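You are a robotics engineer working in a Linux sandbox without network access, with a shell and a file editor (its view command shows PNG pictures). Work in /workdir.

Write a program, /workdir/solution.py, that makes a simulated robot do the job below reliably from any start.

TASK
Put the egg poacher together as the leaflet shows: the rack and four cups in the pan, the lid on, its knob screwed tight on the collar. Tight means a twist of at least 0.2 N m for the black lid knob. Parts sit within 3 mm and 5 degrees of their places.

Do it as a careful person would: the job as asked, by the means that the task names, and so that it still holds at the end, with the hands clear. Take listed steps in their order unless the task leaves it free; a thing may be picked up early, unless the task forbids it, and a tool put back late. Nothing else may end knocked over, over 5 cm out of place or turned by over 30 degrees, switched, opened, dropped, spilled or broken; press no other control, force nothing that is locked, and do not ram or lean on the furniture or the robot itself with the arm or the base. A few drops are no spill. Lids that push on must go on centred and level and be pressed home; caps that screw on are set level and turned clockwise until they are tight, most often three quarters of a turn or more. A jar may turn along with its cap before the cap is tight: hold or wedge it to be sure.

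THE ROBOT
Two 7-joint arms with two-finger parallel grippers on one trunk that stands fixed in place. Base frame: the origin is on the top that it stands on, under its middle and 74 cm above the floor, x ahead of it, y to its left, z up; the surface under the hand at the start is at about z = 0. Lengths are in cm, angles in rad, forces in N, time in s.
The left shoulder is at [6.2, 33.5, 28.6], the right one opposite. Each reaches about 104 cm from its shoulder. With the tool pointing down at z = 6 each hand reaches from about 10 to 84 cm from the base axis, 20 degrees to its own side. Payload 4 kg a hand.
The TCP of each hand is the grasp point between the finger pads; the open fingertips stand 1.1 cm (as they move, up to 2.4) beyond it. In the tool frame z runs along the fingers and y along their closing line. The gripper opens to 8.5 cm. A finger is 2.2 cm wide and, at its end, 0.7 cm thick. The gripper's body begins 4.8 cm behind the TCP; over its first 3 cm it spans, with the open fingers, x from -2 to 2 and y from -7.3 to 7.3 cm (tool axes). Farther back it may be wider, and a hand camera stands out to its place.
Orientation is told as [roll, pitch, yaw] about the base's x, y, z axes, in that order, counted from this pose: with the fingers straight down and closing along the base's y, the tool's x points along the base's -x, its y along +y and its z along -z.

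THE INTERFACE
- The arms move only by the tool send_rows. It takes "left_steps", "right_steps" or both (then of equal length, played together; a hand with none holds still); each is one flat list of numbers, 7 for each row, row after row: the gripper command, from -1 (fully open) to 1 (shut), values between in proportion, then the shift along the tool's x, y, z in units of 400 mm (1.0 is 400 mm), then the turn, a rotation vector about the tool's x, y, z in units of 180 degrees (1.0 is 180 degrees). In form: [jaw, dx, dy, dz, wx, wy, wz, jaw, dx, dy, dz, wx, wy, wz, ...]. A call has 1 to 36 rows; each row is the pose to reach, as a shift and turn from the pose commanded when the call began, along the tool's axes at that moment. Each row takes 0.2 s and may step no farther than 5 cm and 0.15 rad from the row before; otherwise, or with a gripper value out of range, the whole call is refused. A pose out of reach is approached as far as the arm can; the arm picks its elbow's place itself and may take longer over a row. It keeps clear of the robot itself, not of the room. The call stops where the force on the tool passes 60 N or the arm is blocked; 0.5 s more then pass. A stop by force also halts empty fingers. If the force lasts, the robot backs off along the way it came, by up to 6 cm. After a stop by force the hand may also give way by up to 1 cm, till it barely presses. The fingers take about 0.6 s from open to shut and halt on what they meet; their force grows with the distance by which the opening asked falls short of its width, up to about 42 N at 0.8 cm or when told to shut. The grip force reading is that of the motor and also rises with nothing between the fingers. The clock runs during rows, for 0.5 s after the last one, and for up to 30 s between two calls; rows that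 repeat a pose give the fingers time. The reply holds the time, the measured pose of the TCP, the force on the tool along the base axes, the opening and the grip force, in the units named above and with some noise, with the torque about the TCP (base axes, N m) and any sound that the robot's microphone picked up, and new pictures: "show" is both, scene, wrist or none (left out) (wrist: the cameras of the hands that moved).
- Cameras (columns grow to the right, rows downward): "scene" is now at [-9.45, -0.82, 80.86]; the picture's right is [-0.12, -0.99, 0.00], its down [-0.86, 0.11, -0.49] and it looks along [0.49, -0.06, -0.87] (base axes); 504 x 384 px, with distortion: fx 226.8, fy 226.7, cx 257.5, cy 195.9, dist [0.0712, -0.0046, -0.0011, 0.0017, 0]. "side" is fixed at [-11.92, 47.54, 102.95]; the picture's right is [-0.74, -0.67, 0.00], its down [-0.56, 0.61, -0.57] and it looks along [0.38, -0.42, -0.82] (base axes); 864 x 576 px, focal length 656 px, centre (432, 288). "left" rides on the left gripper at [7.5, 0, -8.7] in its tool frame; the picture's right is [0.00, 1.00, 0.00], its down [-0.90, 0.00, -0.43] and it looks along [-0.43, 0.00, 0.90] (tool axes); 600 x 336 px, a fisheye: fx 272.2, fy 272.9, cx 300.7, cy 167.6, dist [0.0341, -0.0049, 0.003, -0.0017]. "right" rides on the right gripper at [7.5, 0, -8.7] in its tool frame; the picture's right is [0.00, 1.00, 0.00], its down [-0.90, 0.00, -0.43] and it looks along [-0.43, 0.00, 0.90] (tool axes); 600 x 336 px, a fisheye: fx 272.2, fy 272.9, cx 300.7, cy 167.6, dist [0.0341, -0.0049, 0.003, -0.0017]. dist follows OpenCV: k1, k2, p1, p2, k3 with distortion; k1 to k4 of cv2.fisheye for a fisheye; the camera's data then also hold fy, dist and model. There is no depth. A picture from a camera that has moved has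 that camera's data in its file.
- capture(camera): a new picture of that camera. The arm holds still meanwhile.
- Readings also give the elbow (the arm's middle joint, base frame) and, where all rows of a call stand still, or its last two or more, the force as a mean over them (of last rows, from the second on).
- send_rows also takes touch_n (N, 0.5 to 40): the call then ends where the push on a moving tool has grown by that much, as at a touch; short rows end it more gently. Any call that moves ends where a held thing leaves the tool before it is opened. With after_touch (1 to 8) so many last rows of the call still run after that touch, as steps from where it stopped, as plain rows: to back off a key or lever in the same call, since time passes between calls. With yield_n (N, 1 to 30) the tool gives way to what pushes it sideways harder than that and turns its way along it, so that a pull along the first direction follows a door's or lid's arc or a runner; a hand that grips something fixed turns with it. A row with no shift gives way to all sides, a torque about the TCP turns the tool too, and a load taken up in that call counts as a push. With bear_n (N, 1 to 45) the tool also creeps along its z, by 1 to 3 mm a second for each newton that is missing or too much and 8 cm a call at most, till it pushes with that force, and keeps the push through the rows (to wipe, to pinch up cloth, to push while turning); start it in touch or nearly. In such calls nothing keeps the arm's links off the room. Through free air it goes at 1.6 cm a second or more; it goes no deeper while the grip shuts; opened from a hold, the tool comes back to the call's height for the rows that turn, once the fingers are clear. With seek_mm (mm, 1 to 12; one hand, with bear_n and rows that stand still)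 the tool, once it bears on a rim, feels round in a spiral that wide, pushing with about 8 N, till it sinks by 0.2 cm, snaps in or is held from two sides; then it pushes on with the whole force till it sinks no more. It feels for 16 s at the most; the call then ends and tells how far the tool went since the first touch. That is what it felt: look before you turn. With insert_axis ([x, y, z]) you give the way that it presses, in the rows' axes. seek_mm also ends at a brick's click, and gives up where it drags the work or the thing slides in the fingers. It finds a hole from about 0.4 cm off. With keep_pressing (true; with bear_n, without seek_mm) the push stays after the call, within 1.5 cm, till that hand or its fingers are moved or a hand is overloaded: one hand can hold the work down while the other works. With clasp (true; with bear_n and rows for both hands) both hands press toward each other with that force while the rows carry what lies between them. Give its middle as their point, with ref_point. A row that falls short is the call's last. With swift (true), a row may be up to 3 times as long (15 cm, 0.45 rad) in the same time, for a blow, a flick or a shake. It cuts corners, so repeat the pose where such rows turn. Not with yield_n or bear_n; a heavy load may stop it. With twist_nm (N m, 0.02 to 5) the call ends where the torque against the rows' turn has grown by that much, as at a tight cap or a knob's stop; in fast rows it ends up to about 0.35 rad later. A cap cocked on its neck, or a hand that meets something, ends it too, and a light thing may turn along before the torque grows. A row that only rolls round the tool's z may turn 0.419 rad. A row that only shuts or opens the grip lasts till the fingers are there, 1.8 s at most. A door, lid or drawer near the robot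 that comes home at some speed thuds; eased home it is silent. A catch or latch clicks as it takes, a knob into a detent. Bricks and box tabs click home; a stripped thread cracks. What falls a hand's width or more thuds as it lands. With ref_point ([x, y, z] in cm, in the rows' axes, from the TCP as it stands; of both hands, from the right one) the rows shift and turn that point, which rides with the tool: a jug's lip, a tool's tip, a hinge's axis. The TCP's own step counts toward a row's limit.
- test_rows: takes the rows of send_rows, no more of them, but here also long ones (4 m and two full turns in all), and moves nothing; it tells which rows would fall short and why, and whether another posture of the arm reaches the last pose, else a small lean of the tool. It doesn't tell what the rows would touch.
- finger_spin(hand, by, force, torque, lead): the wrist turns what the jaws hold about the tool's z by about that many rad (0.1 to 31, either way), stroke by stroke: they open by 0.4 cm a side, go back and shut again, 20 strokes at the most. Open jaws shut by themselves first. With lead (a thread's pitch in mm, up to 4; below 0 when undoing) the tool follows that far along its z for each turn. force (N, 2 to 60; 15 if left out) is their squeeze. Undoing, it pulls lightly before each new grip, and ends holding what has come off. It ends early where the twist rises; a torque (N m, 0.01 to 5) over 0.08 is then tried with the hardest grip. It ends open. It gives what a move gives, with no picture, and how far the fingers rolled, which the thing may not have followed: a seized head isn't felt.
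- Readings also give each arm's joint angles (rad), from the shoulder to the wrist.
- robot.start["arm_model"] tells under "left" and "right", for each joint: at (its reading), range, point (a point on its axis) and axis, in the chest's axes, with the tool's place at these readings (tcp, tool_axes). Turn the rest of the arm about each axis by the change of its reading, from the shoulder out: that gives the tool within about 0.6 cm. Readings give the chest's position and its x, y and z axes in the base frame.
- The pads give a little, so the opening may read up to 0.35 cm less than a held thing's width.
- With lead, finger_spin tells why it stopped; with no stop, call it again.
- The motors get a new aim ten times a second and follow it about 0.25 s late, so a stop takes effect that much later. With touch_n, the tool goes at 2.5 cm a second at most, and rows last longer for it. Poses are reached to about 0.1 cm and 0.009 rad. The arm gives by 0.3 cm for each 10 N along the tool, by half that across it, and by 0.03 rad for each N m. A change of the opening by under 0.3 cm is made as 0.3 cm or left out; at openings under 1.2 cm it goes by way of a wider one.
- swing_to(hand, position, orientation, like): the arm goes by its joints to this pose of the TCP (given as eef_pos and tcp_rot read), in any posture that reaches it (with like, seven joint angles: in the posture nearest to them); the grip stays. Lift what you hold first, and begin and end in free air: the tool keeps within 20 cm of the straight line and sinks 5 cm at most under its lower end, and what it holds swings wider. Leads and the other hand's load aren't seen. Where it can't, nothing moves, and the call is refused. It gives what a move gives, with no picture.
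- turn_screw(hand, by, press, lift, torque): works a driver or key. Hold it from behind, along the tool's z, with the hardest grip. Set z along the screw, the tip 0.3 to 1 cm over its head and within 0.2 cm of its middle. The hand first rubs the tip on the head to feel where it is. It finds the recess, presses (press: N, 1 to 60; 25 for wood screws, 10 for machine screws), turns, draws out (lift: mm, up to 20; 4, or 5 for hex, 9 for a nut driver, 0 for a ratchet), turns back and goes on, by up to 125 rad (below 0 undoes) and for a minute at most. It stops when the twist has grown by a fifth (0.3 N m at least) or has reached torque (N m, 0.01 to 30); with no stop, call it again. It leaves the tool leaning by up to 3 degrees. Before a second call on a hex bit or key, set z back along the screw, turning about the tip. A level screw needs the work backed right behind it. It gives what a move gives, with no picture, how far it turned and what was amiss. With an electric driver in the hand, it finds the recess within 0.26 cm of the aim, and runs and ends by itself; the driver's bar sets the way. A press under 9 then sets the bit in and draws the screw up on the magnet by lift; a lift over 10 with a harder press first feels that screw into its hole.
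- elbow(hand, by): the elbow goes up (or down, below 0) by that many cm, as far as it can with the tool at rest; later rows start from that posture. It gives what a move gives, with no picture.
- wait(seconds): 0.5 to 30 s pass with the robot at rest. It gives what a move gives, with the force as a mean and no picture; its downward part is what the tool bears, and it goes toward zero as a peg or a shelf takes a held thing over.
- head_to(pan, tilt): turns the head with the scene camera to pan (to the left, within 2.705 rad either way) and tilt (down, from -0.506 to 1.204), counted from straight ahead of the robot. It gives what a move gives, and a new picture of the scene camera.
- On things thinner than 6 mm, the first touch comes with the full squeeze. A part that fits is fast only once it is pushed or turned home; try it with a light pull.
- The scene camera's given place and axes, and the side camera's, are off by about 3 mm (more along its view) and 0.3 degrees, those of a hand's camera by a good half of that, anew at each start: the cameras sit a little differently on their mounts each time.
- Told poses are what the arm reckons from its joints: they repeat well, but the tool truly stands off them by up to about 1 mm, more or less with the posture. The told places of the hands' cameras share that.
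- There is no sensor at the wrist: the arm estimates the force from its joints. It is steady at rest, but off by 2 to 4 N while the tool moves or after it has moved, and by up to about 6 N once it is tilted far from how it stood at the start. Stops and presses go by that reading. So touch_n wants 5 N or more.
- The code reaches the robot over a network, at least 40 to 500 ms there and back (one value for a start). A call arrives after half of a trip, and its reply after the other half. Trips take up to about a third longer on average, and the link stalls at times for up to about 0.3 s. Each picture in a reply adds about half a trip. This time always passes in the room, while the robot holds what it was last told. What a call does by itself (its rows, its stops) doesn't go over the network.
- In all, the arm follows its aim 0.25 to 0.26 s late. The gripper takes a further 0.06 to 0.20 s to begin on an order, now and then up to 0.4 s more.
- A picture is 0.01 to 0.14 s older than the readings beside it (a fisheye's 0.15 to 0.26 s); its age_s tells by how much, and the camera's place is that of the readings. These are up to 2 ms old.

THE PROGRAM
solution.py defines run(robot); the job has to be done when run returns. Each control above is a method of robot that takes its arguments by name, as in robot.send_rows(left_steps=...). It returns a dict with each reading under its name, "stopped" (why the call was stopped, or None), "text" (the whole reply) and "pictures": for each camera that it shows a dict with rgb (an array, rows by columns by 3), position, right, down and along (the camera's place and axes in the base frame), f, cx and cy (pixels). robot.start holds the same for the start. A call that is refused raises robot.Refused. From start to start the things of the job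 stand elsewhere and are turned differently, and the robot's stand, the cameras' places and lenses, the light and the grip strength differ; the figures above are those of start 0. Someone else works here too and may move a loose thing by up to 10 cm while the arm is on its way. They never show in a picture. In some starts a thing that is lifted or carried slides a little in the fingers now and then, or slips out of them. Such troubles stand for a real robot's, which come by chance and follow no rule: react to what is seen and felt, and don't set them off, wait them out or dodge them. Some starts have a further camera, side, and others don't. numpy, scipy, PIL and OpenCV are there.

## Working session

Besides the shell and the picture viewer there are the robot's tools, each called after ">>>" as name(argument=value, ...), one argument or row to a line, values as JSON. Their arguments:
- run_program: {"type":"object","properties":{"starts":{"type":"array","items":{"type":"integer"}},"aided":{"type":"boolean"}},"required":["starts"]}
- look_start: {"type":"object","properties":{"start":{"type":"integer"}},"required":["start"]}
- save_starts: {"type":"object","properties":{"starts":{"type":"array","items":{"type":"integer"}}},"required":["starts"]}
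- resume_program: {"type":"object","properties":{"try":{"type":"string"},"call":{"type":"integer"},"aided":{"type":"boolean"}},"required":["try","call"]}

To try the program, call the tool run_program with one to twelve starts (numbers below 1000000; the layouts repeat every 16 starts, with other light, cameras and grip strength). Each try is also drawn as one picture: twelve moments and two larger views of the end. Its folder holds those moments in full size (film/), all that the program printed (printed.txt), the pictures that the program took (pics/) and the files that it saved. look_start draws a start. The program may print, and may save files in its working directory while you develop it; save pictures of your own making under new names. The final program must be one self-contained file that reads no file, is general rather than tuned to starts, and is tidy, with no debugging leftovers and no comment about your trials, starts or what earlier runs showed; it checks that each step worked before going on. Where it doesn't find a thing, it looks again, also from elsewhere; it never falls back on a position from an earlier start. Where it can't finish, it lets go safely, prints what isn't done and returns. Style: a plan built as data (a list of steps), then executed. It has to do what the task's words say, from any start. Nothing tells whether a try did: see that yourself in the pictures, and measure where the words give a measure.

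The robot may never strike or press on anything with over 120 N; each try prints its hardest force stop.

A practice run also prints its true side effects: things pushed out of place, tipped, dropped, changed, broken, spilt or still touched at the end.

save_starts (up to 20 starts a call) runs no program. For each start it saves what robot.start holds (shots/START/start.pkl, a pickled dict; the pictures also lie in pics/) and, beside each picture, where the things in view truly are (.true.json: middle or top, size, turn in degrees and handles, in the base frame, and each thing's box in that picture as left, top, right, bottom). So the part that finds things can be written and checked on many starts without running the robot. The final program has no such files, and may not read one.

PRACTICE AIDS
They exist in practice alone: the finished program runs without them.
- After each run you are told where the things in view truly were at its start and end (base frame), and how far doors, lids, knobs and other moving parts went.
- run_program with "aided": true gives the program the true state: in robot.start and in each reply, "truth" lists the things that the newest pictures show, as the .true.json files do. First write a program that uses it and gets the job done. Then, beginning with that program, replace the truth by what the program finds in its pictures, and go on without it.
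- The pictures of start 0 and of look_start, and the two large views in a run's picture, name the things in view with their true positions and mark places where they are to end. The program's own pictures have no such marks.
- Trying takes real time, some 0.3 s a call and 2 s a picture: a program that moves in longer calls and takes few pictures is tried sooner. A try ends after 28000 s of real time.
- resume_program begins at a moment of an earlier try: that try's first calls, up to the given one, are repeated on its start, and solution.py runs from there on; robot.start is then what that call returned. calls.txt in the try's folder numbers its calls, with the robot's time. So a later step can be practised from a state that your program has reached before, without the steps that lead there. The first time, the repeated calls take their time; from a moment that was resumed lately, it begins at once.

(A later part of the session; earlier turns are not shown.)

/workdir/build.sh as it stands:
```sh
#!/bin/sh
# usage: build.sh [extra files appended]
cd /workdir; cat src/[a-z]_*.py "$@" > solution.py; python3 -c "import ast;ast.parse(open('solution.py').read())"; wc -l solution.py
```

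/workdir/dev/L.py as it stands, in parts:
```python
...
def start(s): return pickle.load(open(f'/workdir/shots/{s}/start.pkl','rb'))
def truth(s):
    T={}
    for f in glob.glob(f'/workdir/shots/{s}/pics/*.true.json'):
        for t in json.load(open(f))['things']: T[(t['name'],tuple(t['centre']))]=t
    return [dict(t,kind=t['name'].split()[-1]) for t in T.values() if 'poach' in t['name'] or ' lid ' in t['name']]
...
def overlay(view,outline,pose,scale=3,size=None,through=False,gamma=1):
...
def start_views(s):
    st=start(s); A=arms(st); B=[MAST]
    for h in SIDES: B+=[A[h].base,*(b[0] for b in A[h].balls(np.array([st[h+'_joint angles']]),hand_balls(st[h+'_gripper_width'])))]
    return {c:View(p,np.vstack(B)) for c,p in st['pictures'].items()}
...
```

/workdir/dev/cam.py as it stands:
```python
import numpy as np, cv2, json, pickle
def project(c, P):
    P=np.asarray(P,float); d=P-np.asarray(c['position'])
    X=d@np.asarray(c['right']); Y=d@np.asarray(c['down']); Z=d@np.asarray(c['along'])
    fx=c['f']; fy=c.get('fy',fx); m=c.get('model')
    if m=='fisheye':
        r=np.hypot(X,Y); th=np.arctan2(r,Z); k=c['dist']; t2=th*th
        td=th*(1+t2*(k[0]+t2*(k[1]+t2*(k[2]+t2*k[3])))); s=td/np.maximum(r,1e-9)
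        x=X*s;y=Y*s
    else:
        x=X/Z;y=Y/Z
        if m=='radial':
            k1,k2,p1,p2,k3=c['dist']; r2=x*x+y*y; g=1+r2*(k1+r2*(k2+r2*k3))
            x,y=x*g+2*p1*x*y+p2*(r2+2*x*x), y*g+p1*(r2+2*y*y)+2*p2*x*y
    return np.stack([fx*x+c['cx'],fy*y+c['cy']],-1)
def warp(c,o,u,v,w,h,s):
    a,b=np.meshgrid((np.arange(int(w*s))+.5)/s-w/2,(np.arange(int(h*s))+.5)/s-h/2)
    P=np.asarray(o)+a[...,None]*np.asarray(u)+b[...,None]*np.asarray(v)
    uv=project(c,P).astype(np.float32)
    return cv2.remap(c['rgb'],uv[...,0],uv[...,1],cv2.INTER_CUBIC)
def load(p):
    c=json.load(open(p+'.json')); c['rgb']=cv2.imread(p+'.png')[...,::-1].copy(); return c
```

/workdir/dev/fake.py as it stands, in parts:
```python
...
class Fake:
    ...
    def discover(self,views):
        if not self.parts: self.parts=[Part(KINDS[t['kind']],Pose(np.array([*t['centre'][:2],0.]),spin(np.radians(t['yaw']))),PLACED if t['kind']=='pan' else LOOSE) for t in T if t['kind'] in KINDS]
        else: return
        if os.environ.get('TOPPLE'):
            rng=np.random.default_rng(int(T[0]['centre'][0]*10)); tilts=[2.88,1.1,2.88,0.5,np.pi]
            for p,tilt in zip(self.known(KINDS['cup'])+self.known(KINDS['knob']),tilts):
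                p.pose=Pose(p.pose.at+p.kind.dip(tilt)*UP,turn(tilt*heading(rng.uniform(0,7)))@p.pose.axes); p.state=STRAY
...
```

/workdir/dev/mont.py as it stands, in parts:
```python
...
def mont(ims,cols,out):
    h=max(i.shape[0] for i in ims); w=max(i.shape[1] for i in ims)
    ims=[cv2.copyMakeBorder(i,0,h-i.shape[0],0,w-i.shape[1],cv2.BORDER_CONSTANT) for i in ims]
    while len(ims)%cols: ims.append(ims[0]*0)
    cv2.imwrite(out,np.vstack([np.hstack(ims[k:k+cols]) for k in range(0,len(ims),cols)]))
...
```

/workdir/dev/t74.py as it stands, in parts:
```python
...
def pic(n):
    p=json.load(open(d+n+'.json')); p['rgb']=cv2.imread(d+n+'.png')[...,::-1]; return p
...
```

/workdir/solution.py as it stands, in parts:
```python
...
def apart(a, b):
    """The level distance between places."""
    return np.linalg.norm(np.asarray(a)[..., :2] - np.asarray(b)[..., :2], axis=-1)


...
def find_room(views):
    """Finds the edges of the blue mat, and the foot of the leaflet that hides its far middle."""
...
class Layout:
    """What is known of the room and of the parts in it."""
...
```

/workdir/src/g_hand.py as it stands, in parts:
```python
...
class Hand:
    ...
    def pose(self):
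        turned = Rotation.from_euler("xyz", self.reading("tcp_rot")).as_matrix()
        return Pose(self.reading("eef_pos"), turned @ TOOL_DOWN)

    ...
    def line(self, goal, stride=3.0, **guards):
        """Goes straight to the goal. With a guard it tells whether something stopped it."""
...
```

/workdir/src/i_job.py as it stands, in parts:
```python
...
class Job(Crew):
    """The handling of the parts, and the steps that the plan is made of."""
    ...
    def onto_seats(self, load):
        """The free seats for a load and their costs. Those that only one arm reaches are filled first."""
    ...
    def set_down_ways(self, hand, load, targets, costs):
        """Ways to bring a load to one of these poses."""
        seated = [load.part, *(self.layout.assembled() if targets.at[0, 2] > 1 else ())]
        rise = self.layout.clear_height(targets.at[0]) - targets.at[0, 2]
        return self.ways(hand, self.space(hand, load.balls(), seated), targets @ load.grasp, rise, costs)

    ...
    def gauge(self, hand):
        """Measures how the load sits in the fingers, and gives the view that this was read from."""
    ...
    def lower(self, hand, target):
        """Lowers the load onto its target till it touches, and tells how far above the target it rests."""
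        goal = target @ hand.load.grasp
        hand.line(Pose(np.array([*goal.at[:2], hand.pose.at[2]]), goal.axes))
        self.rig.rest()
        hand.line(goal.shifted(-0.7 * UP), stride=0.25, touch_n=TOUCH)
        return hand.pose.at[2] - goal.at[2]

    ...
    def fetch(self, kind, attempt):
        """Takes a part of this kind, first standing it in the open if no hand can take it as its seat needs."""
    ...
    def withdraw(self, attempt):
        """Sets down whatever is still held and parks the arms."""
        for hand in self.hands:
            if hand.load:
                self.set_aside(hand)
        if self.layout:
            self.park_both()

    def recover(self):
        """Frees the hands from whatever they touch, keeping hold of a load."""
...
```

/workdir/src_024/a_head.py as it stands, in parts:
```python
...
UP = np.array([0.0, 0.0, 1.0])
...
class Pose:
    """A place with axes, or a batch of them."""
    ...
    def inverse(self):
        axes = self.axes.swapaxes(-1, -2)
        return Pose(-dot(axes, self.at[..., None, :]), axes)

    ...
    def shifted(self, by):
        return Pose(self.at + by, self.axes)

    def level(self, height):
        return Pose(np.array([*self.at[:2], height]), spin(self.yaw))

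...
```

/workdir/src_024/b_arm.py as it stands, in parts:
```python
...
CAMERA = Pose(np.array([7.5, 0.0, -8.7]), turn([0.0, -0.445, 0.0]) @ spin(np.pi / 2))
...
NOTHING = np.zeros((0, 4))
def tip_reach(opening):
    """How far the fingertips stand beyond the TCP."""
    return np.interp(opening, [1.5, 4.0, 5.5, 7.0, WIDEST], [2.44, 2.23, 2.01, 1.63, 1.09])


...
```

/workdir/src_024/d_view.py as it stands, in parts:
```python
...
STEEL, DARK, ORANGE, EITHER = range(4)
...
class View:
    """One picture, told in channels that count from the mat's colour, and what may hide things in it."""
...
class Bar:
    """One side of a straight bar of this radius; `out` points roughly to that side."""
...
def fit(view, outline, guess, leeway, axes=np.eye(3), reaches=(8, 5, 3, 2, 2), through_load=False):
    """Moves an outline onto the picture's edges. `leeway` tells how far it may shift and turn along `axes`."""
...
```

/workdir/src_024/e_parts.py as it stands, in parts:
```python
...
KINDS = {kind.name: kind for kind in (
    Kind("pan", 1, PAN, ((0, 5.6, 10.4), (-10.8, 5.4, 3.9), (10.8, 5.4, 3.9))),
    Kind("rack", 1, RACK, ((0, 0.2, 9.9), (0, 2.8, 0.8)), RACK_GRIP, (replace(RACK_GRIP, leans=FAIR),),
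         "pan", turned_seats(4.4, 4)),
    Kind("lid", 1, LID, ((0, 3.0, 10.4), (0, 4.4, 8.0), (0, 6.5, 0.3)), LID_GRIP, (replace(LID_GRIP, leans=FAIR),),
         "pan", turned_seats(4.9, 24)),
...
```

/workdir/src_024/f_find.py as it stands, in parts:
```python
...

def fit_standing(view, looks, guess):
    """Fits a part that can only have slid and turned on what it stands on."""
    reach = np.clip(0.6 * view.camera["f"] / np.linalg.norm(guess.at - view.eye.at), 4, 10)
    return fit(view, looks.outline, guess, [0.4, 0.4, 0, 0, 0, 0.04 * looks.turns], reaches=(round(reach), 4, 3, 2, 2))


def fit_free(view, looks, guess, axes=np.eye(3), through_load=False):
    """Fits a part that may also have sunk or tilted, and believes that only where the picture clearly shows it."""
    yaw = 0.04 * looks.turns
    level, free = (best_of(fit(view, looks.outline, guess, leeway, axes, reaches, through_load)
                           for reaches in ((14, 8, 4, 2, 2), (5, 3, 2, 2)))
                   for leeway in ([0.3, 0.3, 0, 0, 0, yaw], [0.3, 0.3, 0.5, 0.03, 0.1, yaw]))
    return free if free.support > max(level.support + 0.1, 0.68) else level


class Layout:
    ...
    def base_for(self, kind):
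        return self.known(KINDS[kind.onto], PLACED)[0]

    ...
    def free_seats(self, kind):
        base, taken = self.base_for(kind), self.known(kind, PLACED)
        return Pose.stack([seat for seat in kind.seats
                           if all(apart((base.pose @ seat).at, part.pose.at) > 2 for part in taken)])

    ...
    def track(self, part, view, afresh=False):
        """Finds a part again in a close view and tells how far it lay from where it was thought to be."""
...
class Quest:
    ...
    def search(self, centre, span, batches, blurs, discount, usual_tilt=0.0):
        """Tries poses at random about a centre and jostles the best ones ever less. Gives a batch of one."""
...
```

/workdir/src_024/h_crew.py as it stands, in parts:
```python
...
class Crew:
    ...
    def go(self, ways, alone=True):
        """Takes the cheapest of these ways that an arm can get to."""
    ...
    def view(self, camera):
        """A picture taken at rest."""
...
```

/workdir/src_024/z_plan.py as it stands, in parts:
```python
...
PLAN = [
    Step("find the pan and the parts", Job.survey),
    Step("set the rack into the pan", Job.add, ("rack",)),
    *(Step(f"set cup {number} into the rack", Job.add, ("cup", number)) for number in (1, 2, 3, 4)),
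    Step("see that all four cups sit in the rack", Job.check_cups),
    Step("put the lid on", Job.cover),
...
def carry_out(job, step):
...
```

View /workdir/m0.png

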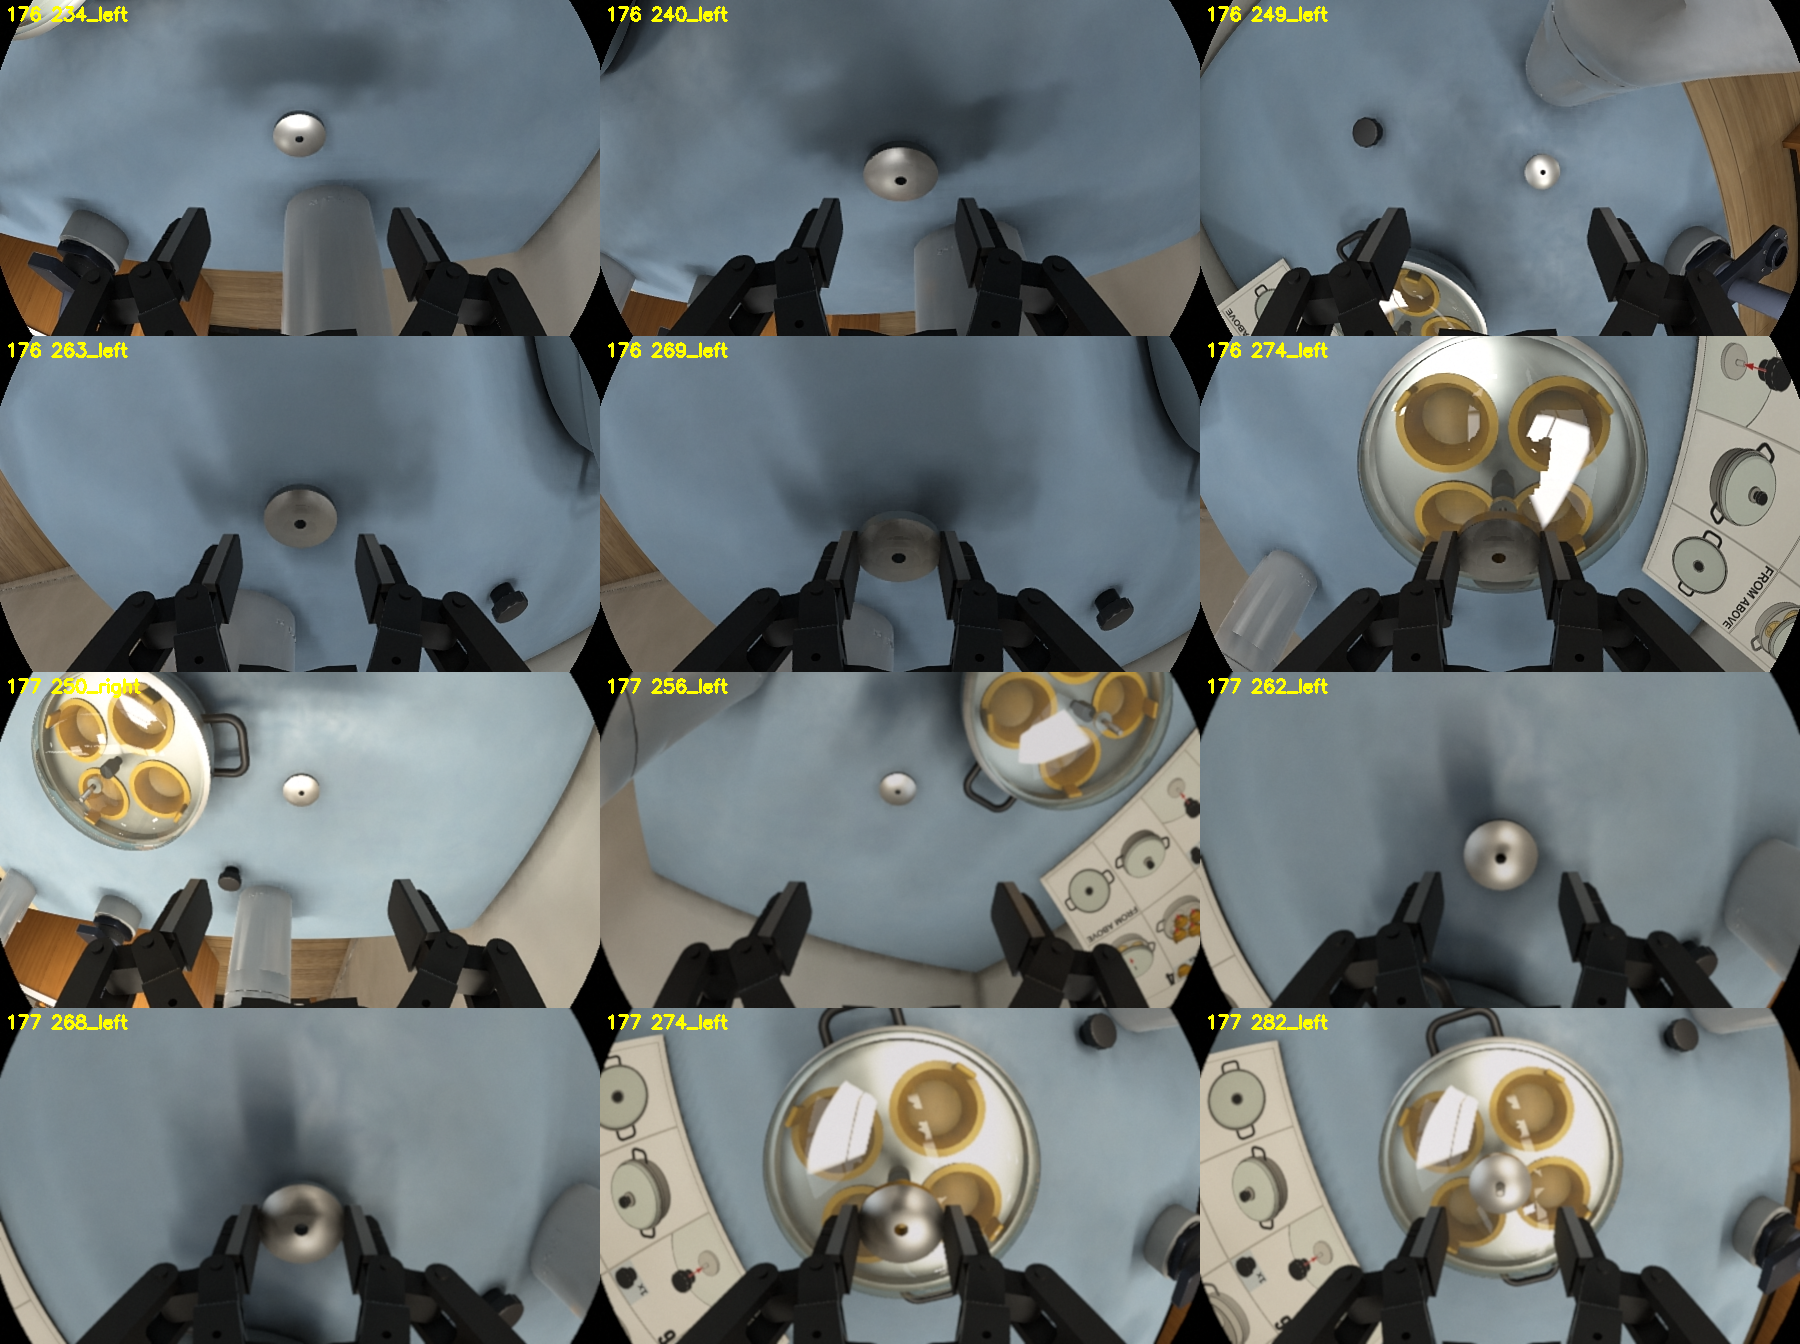

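```bash
cd /workdir/dev; export OMP_NUM_THREADS=1 OPENBLAS_NUM_THREADS=1; cat ed.py; python3 - <<'EOF'
from L import *
d='/workdir/runs/027_start177/pics/'
for n in ('229_right','235_right','246_right','250_right'):
    p=json.load(open(d+n+'.json')); p['rgb']=cv2.imread(d+n+'.png')[...,::-1]; tool=View(p,NOTHING).eye@CAMERA.inverse(); print(n,tool.at,'lean %.2f'%(np.pi-tool.tilt))
EOF
cp -r ../src ../src_027; python3 - <<'EOF'
f='/workdir/src/f_find.py'; s=open(f).read()
old=s[s.index('def fit_standing'):s.index('def fit_free')]
new='''def fit_standing(view, looks, guess):
    """Fits a part that can only have slid and turned on what it stands on.

    A camera that sits off its place along its view shows the part too large or too small, as if at another height.
    """
    reaches = round(np.clip(0.6 * view.camera["f"] / np.linalg.norm(guess.at - view.eye.at), 4, 10)), 4, 3, 2, 2
    plain, sized = (fit(view, looks.outline, guess, [0.4, 0.4, rise, 0, 0, 0.04 * looks.turns], reaches=reaches)
                    for rise in (0.0, 0.15))
    return replace(sized, pose=sized.pose.level(guess.at[2])) if sized.support > plain.support + 0.05 else plain


'''
open(f,'w').write(s.replace(old,new))
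EOF
grep -n "fit_standing" ../src/*.py; awk 'length>120' ../src/*.py
cat > w_seek.py <<'EOF'


def run(robot):
    np.set_printoptions(precision=2, suppress=True, linewidth=160)
    job = Job(robot)
    carry_out(job, PLAN[0])
    kind = KINDS["lid"]
    for attempt in range(4):
        try:
            hand = job.fetch(kind, attempt); break
        except Setback as s:
            print(s); job.recover()
    part = hand.load.part
    base, seats = job.layout.base_for(kind), job.layout.free_seats(kind)
    seat = seats[job.go(job.set_down_ways(hand, hand.load, *job.onto_seats(hand.load))).index]
    def tr():
        T = {t['name'].split()[-1]: t for t in job.rig.state.get('truth') or ()}
        return np.round(np.array(T['lid']['centre']) - T['pan']['centre'], 2), T['lid']['tilt']
    for k in range(3):
        try:
            hand.line((base.pose @ seat).level(8.0) @ hand.load.grasp)
            job.layout.track(base, job.gauge(hand))
            print(k, hand.side, 'belief lid-pan', (part.pose.at - base.pose.at)[:2], 'true', tr(), 'short %.2f' % job.lower(hand, base.pose @ seat))
            hand.line(hand.pose.shifted(2.5 * UP), stride=0.8)
        except Setback as s:
            print(k, s)
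            if not hand.load:
                return
    job.withdraw(0)
EOF
cd ..; ./build.sh dev/w_seek.py
```

```text
def sub(path, old, new, count=1):
    path='/workdir/src/'+path
    s = open(path).read()
    assert s.count(old) == count, (path, old[:60], s.count(old))
    open(path, 'w').write(s.replace(old, new))
def between(path, a, b, new):
    """replace from the start of a up to (not including) b; b=None: to the end"""
    path='/workdir/src/'+path
    s = open(path).read()
    assert s.count(a) == 1, (path, a, s.count(a))
    i = s.index(a); j = len(s) if b is None else s.index(b, i + 1)
    open(path, 'w').write(s[:i] + new + s[j:])
229_right [ 31.14 -38.83  12.03] lean 0.30
235_right [ 29.09 -38.62   5.45] lean 0.15
246_right [ 25.14 -44.6   20.6 ] lean 0.30
250_right [ 35.26 -38.76  20.68] lean 0.30
../src/f_find.py:81:def fit_standing(view, looks, guess):
../src/f_find.py:169:                    best = max((fit_standing(view, kind.looks, facing([view], kind.looks, Pose(at))) for view in views),
../src/f_find.py:201:            found = fit_standing(view, looks, guess)
1884 solution.py
```

>>> run_program(
  starts=[186,180,130,146],
  aided=true,
)

```text
start 186: the program ran to its end; ended at 106 s after 68 calls; force stops 0; side effects: none; picture: runs/029_start186/film.png
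truly, at the start (base frame, cm): poacher pan middle [35.4, -10.6, 2.8], turned -90.0 degrees; poacher rack middle [43.4, 16.9, 1.4], turned -70.0 degrees; poaching cup middle [18.6, 4.4, 2.3], turned -38.0 degrees; poaching cup middle [22.2, 17.7, 2.3], turned 42.0 degrees; poaching cup middle [21.7, 30.4, 2.3], turned -58.0 degrees; poaching cup middle [27.0, -33.4, 2.3], turned 8.0 degrees; glass poacher lid middle [44.4, -37.1, 3.3], turned -179.0 degrees; steel lid collar middle [14.2, -19.7, 0.5], turned -46.0 degrees; black lid knob middle [15.9, -27.3, 1.4], turned 76.0 degrees; egg poacher leaflet middle [67.2, -11.6, 13.3], turned -90.0 degrees
truly, at the end (base frame, cm): poacher pan middle [35.4, -10.6, 2.8], turned -90.0 degrees; poacher rack middle [43.4, 16.9, 1.4], turned -70.0 degrees; poaching cup middle [18.6, 4.4, 2.3], turned -38.0 degrees; poaching cup middle [22.2, 17.7, 2.3], turned 42.0 degrees; poaching cup middle [21.7, 30.4, 2.3], turned -58.0 degrees; poaching cup middle [27.0, -33.4, 2.3], turned 8.0 degrees; glass poacher lid middle [41.8, -48.0, 3.3], turned 152.0 degrees; steel lid collar middle [14.2, -19.7, 0.5], turned -46.0 degrees; black lid knob middle [15.9, -27.3, 1.4], turned 76.0 degrees
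0 right belief lid-pan [ 0.1  -0.06] true (array([0.2, 0. , 8.1]), 1) short 0.32
1 right belief lid-pan [-0.   -0.01] true (array([0.1, 0.1, 8.1]), 0) short 0.34
2 right belief lid-pan [0.08 0.02] true (array([0.1, 0.1, 8.1]), 0) short 0.38

start 180: the program ran to its end; ended at 118 s after 69 calls; force stops 0; side effects: none; picture: runs/029_start180/film.png
truly, at the start (base frame, cm): poacher pan middle [35.4, 9.4, 2.8], turned -90.0 degrees; poacher rack middle [43.4, 36.9, 1.4], turned -70.0 degrees; poaching cup middle [15.6, 22.4, 2.3], turned -7.0 degrees; poaching cup middle [21.5, 38.2, 2.3], turned 54.0 degrees; poaching cup middle [15.9, 57.4, 2.3], turned -65.0 degrees; poaching cup middle [17.4, -1.5, 2.3], turned -31.0 degrees; glass poacher lid middle [47.9, -30.6, 3.3], turned -151.0 degrees; steel lid collar middle [16.6, -14.0, 0.5], turned 17.0 degrees; black lid knob middle [29.4, -25.0, 1.4], turned 51.0 degrees; egg poacher leaflet middle [66.8, 9.4, 13.3], turned -90.0 degrees
truly, at the end (base frame, cm): poacher pan middle [35.4, 9.4, 2.8], turned -90.0 degrees; poacher rack middle [43.4, 36.9, 1.4], turned -70.0 degrees; poaching cup middle [15.6, 22.4, 2.3], turned -7.0 degrees; poaching cup middle [21.5, 38.2, 2.3], turned 54.0 degrees; poaching cup middle [15.9, 57.4, 2.3], turned -65.0 degrees; poaching cup middle [17.4, -1.5, 2.3], turned -31.0 degrees; glass poacher lid middle [45.1, -29.9, 3.3], turned -161.0 degrees; steel lid collar middle [16.6, -14.0, 0.5], turned 17.0 degrees; black lid knob middle [29.4, -25.0, 1.4], turned 51.0 degrees
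0 right belief lid-pan [-0.07  0.14] true (array([0. , 0.2, 8.2]), 0) short 0.02
1 right belief lid-pan [-0.   -0.03] true (array([0.1, 0. , 8.4]), 1) short 0.03
2 right belief lid-pan [0.1  0.01] true (array([0.1, 0. , 8.4]), 0) short 0.06

start 130: the program ran to its end; ended at 102 s after 68 calls; force stops 0; side effects: none; picture: runs/029_start130/film.png
truly, at the start (base frame, cm): poacher pan middle [39.9, -9.7, 2.8], turned -178.0 degrees; poacher rack middle [44.4, 13.9, 1.4], turned -90.0 degrees; poaching cup middle [15.8, -2.0, 2.3], turned 6.0 degrees; poaching cup middle [7.6, 15.8, 2.3], turned 51.0 degrees; poaching cup middle [27.2, 31.2, 2.3], turned -17.0 degrees; poaching cup middle [26.7, -31.1, 2.3], turned -6.0 degrees; glass poacher lid middle [44.6, -42.6, 3.3], turned -92.0 degrees; steel lid collar middle [16.8, -38.7, 0.5], turned 94.0 degrees; black lid knob middle [16.3, -27.8, 1.4], turned -69.0 degrees; egg poacher leaflet middle [66.8, -10.6, 13.3], turned -90.0 degrees
truly, at the end (base frame, cm): poacher pan middle [39.9, -9.7, 2.8], turned -178.0 degrees; poacher rack middle [44.4, 13.9, 1.4], turned -90.0 degrees; poaching cup middle [15.8, -2.0, 2.3], turned 6.0 degrees; poaching cup middle [7.6, 15.8, 2.3], turned 51.0 degrees; poaching cup middle [27.2, 31.2, 2.3], turned -17.0 degrees; poaching cup middle [26.7, -31.1, 2.3], turned -6.0 degrees; glass poacher lid middle [39.0, -47.9, 3.3], turned -62.0 degrees; steel lid collar middle [16.8, -38.7, 0.5], turned 94.0 degrees; black lid knob middle [16.3, -27.8, 1.4], turned -69.0 degrees
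0 right belief lid-pan [ 0.14 -0.07] true (array([ 0.2, -0.1,  8.3]), 0) short 0.18
1 right belief lid-pan [-0.03  0.03] true (array([0. , 0. , 8.3]), 0) short 0.22
2 right belief lid-pan [-0.06 -0.02] true (array([0. , 0. , 8.3]), 0) short 0.21

start 146: the program ran to its end; ended at 103 s after 68 calls; force stops 0; side effects: none; picture: runs/029_start146/film.png
truly, at the start (base frame, cm): poacher pan middle [39.9, -9.7, 2.8], turned -178.0 degrees; poacher rack middle [44.4, 13.9, 1.4], turned -90.0 degrees; poaching cup middle [15.8, -2.0, 2.3], turned 6.0 degrees; poaching cup middle [7.6, 15.8, 2.3], turned 51.0 degrees; poaching cup middle [27.2, 31.2, 2.3], turned -17.0 degrees; poaching cup middle [26.7, -31.1, 2.3], turned -6.0 degrees; glass poacher lid middle [44.6, -42.6, 3.3], turned -92.0 degrees; steel lid collar middle [16.8, -38.7, 0.5], turned 94.0 degrees; black lid knob middle [16.3, -27.8, 1.4], turned -69.0 degrees; egg poacher leaflet middle [66.8, -10.6, 13.3], turned -90.0 degrees
truly, at the end (base frame, cm): poacher pan middle [39.9, -9.7, 2.8], turned -178.0 degrees; poacher rack middle [44.4, 13.9, 1.4], turned -90.0 degrees; poaching cup middle [15.8, -2.0, 2.3], turned 6.0 degrees; poaching cup middle [7.6, 15.8, 2.3], turned 51.0 degrees; poaching cup middle [27.2, 31.2, 2.3], turned -17.0 degrees; poaching cup middle [26.7, -31.1, 2.3], turned -6.0 degrees; glass poacher lid middle [38.8, -48.0, 3.3], turned -92.0 degrees; steel lid collar middle [16.8, -38.7, 0.5], turned 94.0 degrees; black lid knob middle [16.3, -27.8, 1.4], turned -69.0 degrees
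0 right belief lid-pan [0.23 0.2 ] true (array([0.3, 0.1, 8.4]), 0) short 0.10
1 right belief lid-pan [-0.04 -0.04] true (array([ 0. , -0.1,  8.4]), 0) short 0.14
2 right belief lid-pan [0.07 0.  ] true (array([0.1, 0. , 8.3]), 0) short 0.20
```

```bash
cd /workdir; ./build.sh; cd dev; export OMP_NUM_THREADS=1 OPENBLAS_NUM_THREADS=1; cat > t82.py <<'EOF'
from t74 import *
def pads_of(opening):
    tip, half, pads = tip_reach(opening) - 0.02, 1.035, []
    for side in (-1, 1):
        inner, outer = side * (opening / 2 - 0.01), side * (opening / 2 + 0.71)
        pads += [Bar(DARK, ((-half, inner, tip - 0.5), (-half, inner, tip - 3.0)), (-1, -side, 0), count=12),
                 Bar(DARK, ((-0.7, inner, tip), (0.7, inner, tip)), (0, -side, 1), count=12),
                 Bar(DARK, ((1.1, inner + side * 0.15, tip - 0.28), (1.1, outer - side * 0.15, tip - 0.28)), UP),
                 Bar(DARK, ((half, outer, tip - 0.4), (half, outer, tip - 0.9)), (0, side, 0))]
    return pads
if __name__=='__main__':
  ims=[]
  for n in ('004_right','024_right','232_right','285_right'):
    view=View(pic(n),NOTHING); tool=view.eye@CAMERA.inverse(); s=n
    for z in (-.2,0,.2,.4,.6):
        f=fit(view,pads_of(8.52),Pose(tool.at-view.eye.axes@np.array([-.08,-.04,z]),tool.axes),[.2,.2,.2,0,0,0],reaches=(6,4,2,2))
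        s+=f' | {(tool.at-f.pose.at)@view.eye.axes} {f.support:.2f} {f.closeness:.2f}'
        if z==.4 and n in('024_right','232_right'): ims.append(overlay(view,pads_of(8.52),f.pose,scale=5,gamma=.6))
    print(s)
  mont(ims,1,'/workdir/m0.png')
EOF
python3 t82.py; grep -h "lowered" ../runs/0{17,18,20,21,22}_*/log.txt | awk '{print $4,$5,$NF}' | head -3; python3 - <<'EOF'
import glob,re,numpy as np,collections
S=collections.defaultdict(list)
for f in glob.glob('/workdir/runs/0[12][0-9]_*/log.txt'):
    if f.split('/')[3]<'017': continue
    for l in open(f):
        m=re.search(r'lowered \[(.*?)\].*short (\S+)',l)
        if m: S[round(float(m.group(1).split()[2]),1)].append(float(m.group(2)))
for z,v in sorted(S.items()):
    if len(v)>20: print(z,len(v),np.percentile(v,[0,5,50,90,95,99,100]).round(2),np.sort(v)[-8:])
EOF
```

```text
1855 solution.py
{'right': array([-0.08, -0.02,  0.25]), 'left': array([ 0.02, -0.11, -0.07])}
004_right | [-0.09 -0.06  0.16] 0.96 0.81 | [-0.09 -0.06  0.17] 0.96 0.82 | [-0.09 -0.06  0.17] 0.96 0.82 | [-0.09 -0.06  0.18] 0.96 0.83 | [-0.09 -0.06  0.18] 0.96 0.83
024_right | [-0.09 -0.03  0.21] 1.00 0.84 | [-0.08 -0.03  0.24] 1.00 0.86 | [-0.08 -0.02  0.28] 1.00 0.86 | [-0.08 -0.01  0.3 ] 1.00 0.86 | [-0.08 -0.    0.33] 1.00 0.85
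232_right | [-0.09 -0.05  0.11] 1.00 0.82 | [-0.09 -0.05  0.12] 1.00 0.82 | [-0.09 -0.05  0.12] 1.00 0.82 | [-0.09 -0.05  0.13] 1.00 0.82 | [-0.09 -0.05  0.14] 1.00 0.82
285_right | [-0.09 -0.05  0.1 ] 1.00 0.86 | [-0.09 -0.05  0.11] 1.00 0.86 | [-0.09 -0.05  0.12] 1.00 0.86 | [-0.09 -0.05  0.12] 1.00 0.85 | [-0.09 -0.05  0.13] 1.00 0.85
4.4 ] 0.05
2.1 ] -0.03
2.1 ] 0.04
0.0 132 [-0.34 -0.09  0.03  0.61  1.    1.46  1.55] [0.97 1.03 1.31 1.34 1.43 1.45 1.47 1.55]
2.1 315 [-0.16 -0.07  0.01  0.12  0.24  0.72  3.81] [0.34 0.4  0.53 0.62 0.74 0.75 3.41 3.81]
4.4 76 [-0.13 -0.08  0.    0.06  0.08  0.2   0.46] [0.07 0.07 0.08 0.08 0.1  0.11 0.12 0.46]
4.9 76 [-0.3  -0.05  0.02  0.2   0.28  0.35  0.36] [0.2  0.21 0.22 0.27 0.29 0.32 0.35 0.36]
9.3 71 [-0.1  -0.08  0.02  0.32  1.98  2.47  2.57] [0.32 0.38 1.84 1.93 2.03 2.09 2.43 2.57]
10.6 55 [-0.07 -0.05  0.02  0.15  0.23  0.98  0.99] [0.14 0.14 0.15 0.18 0.2  0.29 0.98 0.99]
```

View /workdir/m0.png

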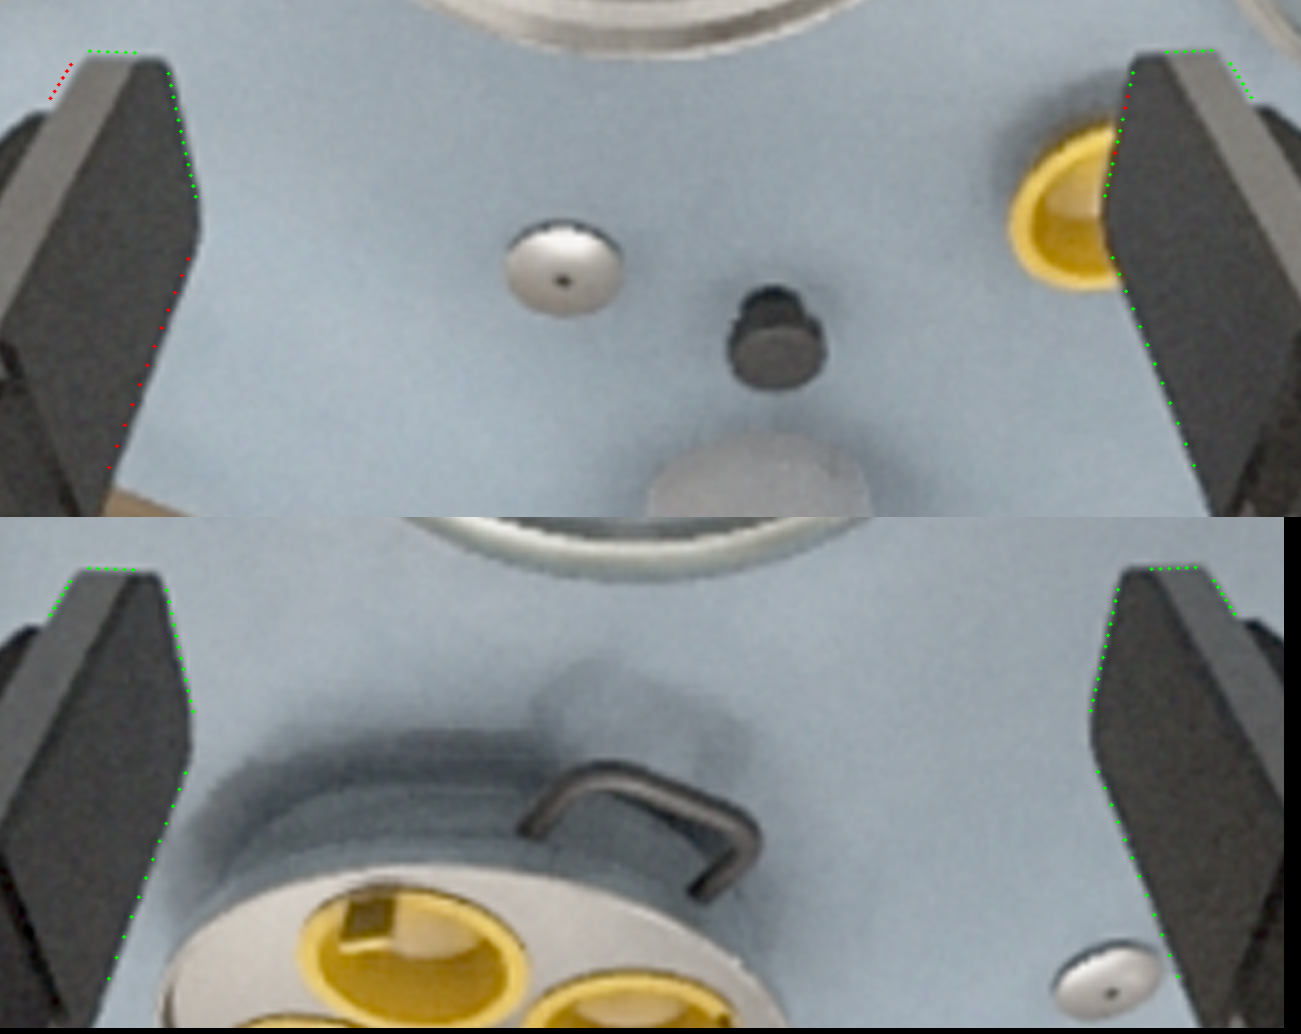

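```bash
cd /workdir/dev; export OMP_NUM_THREADS=1 OPENBLAS_NUM_THREADS=1; cat > t83.py <<'EOF'
import L
from L import *
new=L.fit_standing
def old(view, looks, guess):
    reach = np.clip(0.6 * view.camera["f"] / np.linalg.norm(guess.at - view.eye.at), 4, 10)
    return fit(view, looks.outline, guess, [0.4, 0.4, 0, 0, 0, 0.04 * looks.turns], reaches=(round(reach), 4, 3, 2, 2))
S=sorted(int(f.split('/')[-2]) for f in glob.glob('/workdir/shots/*/start.pkl'))[:24]; tot=np.zeros((2,2),int)
for s in S:
    V=list(start_views(s).values()); T=truth(s)
    try: room=find_room(V)
    except Setback: print(s,'no room'); continue
    for j,f in enumerate((old,new)):
        L.fit_standing=f; lay=Layout(room,V[0].balls); lay.discover(V)
        good=sum(any(t['kind']==p.kind.name and apart(t['centre'],p.pose.at)<2 for t in T) for p in lay.parts)
        tot[j]+=[good,len(lay.parts)-good]; assert all(abs(p.pose.at[2])<1e-9 for p in lay.parts)
print(len(S),'right/wrong old,new',tot)
EOF
time python3 t83.py; cd ..; ./build.sh; diff solution.py dev/final_027.py; cp solution.py dev/final_030.py; cp -r src src_030; (cd dev; timeout 400 python3 fake.py 3 2>&1 | tail -8)
```

```text
24 right/wrong old,new [[214   0]
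 [214   0]]
1855 solution.py
912,919c912,914
<     """Fits a part that can only have slid and turned on what it stands on.
< 
<     A camera that sits off its place along its view shows the part too large or too small, as if at another height.
<     """
<     reaches = round(np.clip(0.6 * view.camera["f"] / np.linalg.norm(guess.at - view.eye.at), 4, 10)), 4, 3, 2, 2
<     plain, sized = (fit(view, looks.outline, guess, [0.4, 0.4, rise, 0, 0, 0.04 * looks.turns], reaches=reaches)
<                     for rise in (0.0, 0.15))
<     return replace(sized, pose=sized.pose.level(guess.at[2])) if sized.support > plain.support + 0.05 else plain
---
>     """Fits a part that can only have slid and turned on what it stands on."""
>     reach = np.clip(0.6 * view.camera["f"] / np.linalg.norm(guess.at - view.eye.at), 4, 10)
>     return fit(view, looks.outline, guess, [0.4, 0.4, 0, 0, 0, 0.04 * looks.turns], reaches=(round(reach), 4, 3, 2, 2))
3 The egg poacher is put together.
   sim 542s cpu 8s swings 39 r2.5 l2.3 r0.7 r0.7 r0.2 [rack r 0.00] r0.8 r0.6 r0.4 [cup r 0.00] r0.8 r1.1 r1.3 [cup r 0.00] r1.0 r1.2 l0.6 l1.2 l0.2 [cup l 0.15] l1.3 l2.7 r0.7 r1.0 r0.3 [cup r 0.00] r1.8 r0.9 r0.8 r0.2 [lid r 0.00] r0.7 r1.3 r0.1 [collar r 0.00] r1.3 r0.8 r0.2 [knob r 0.15] r0.9 r2.6 l0.6 l1.2 r0.9 r2.1 l0.8 l0.9
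real	1m32.035s
user	1m19.849s
sys	0m12.030s
```

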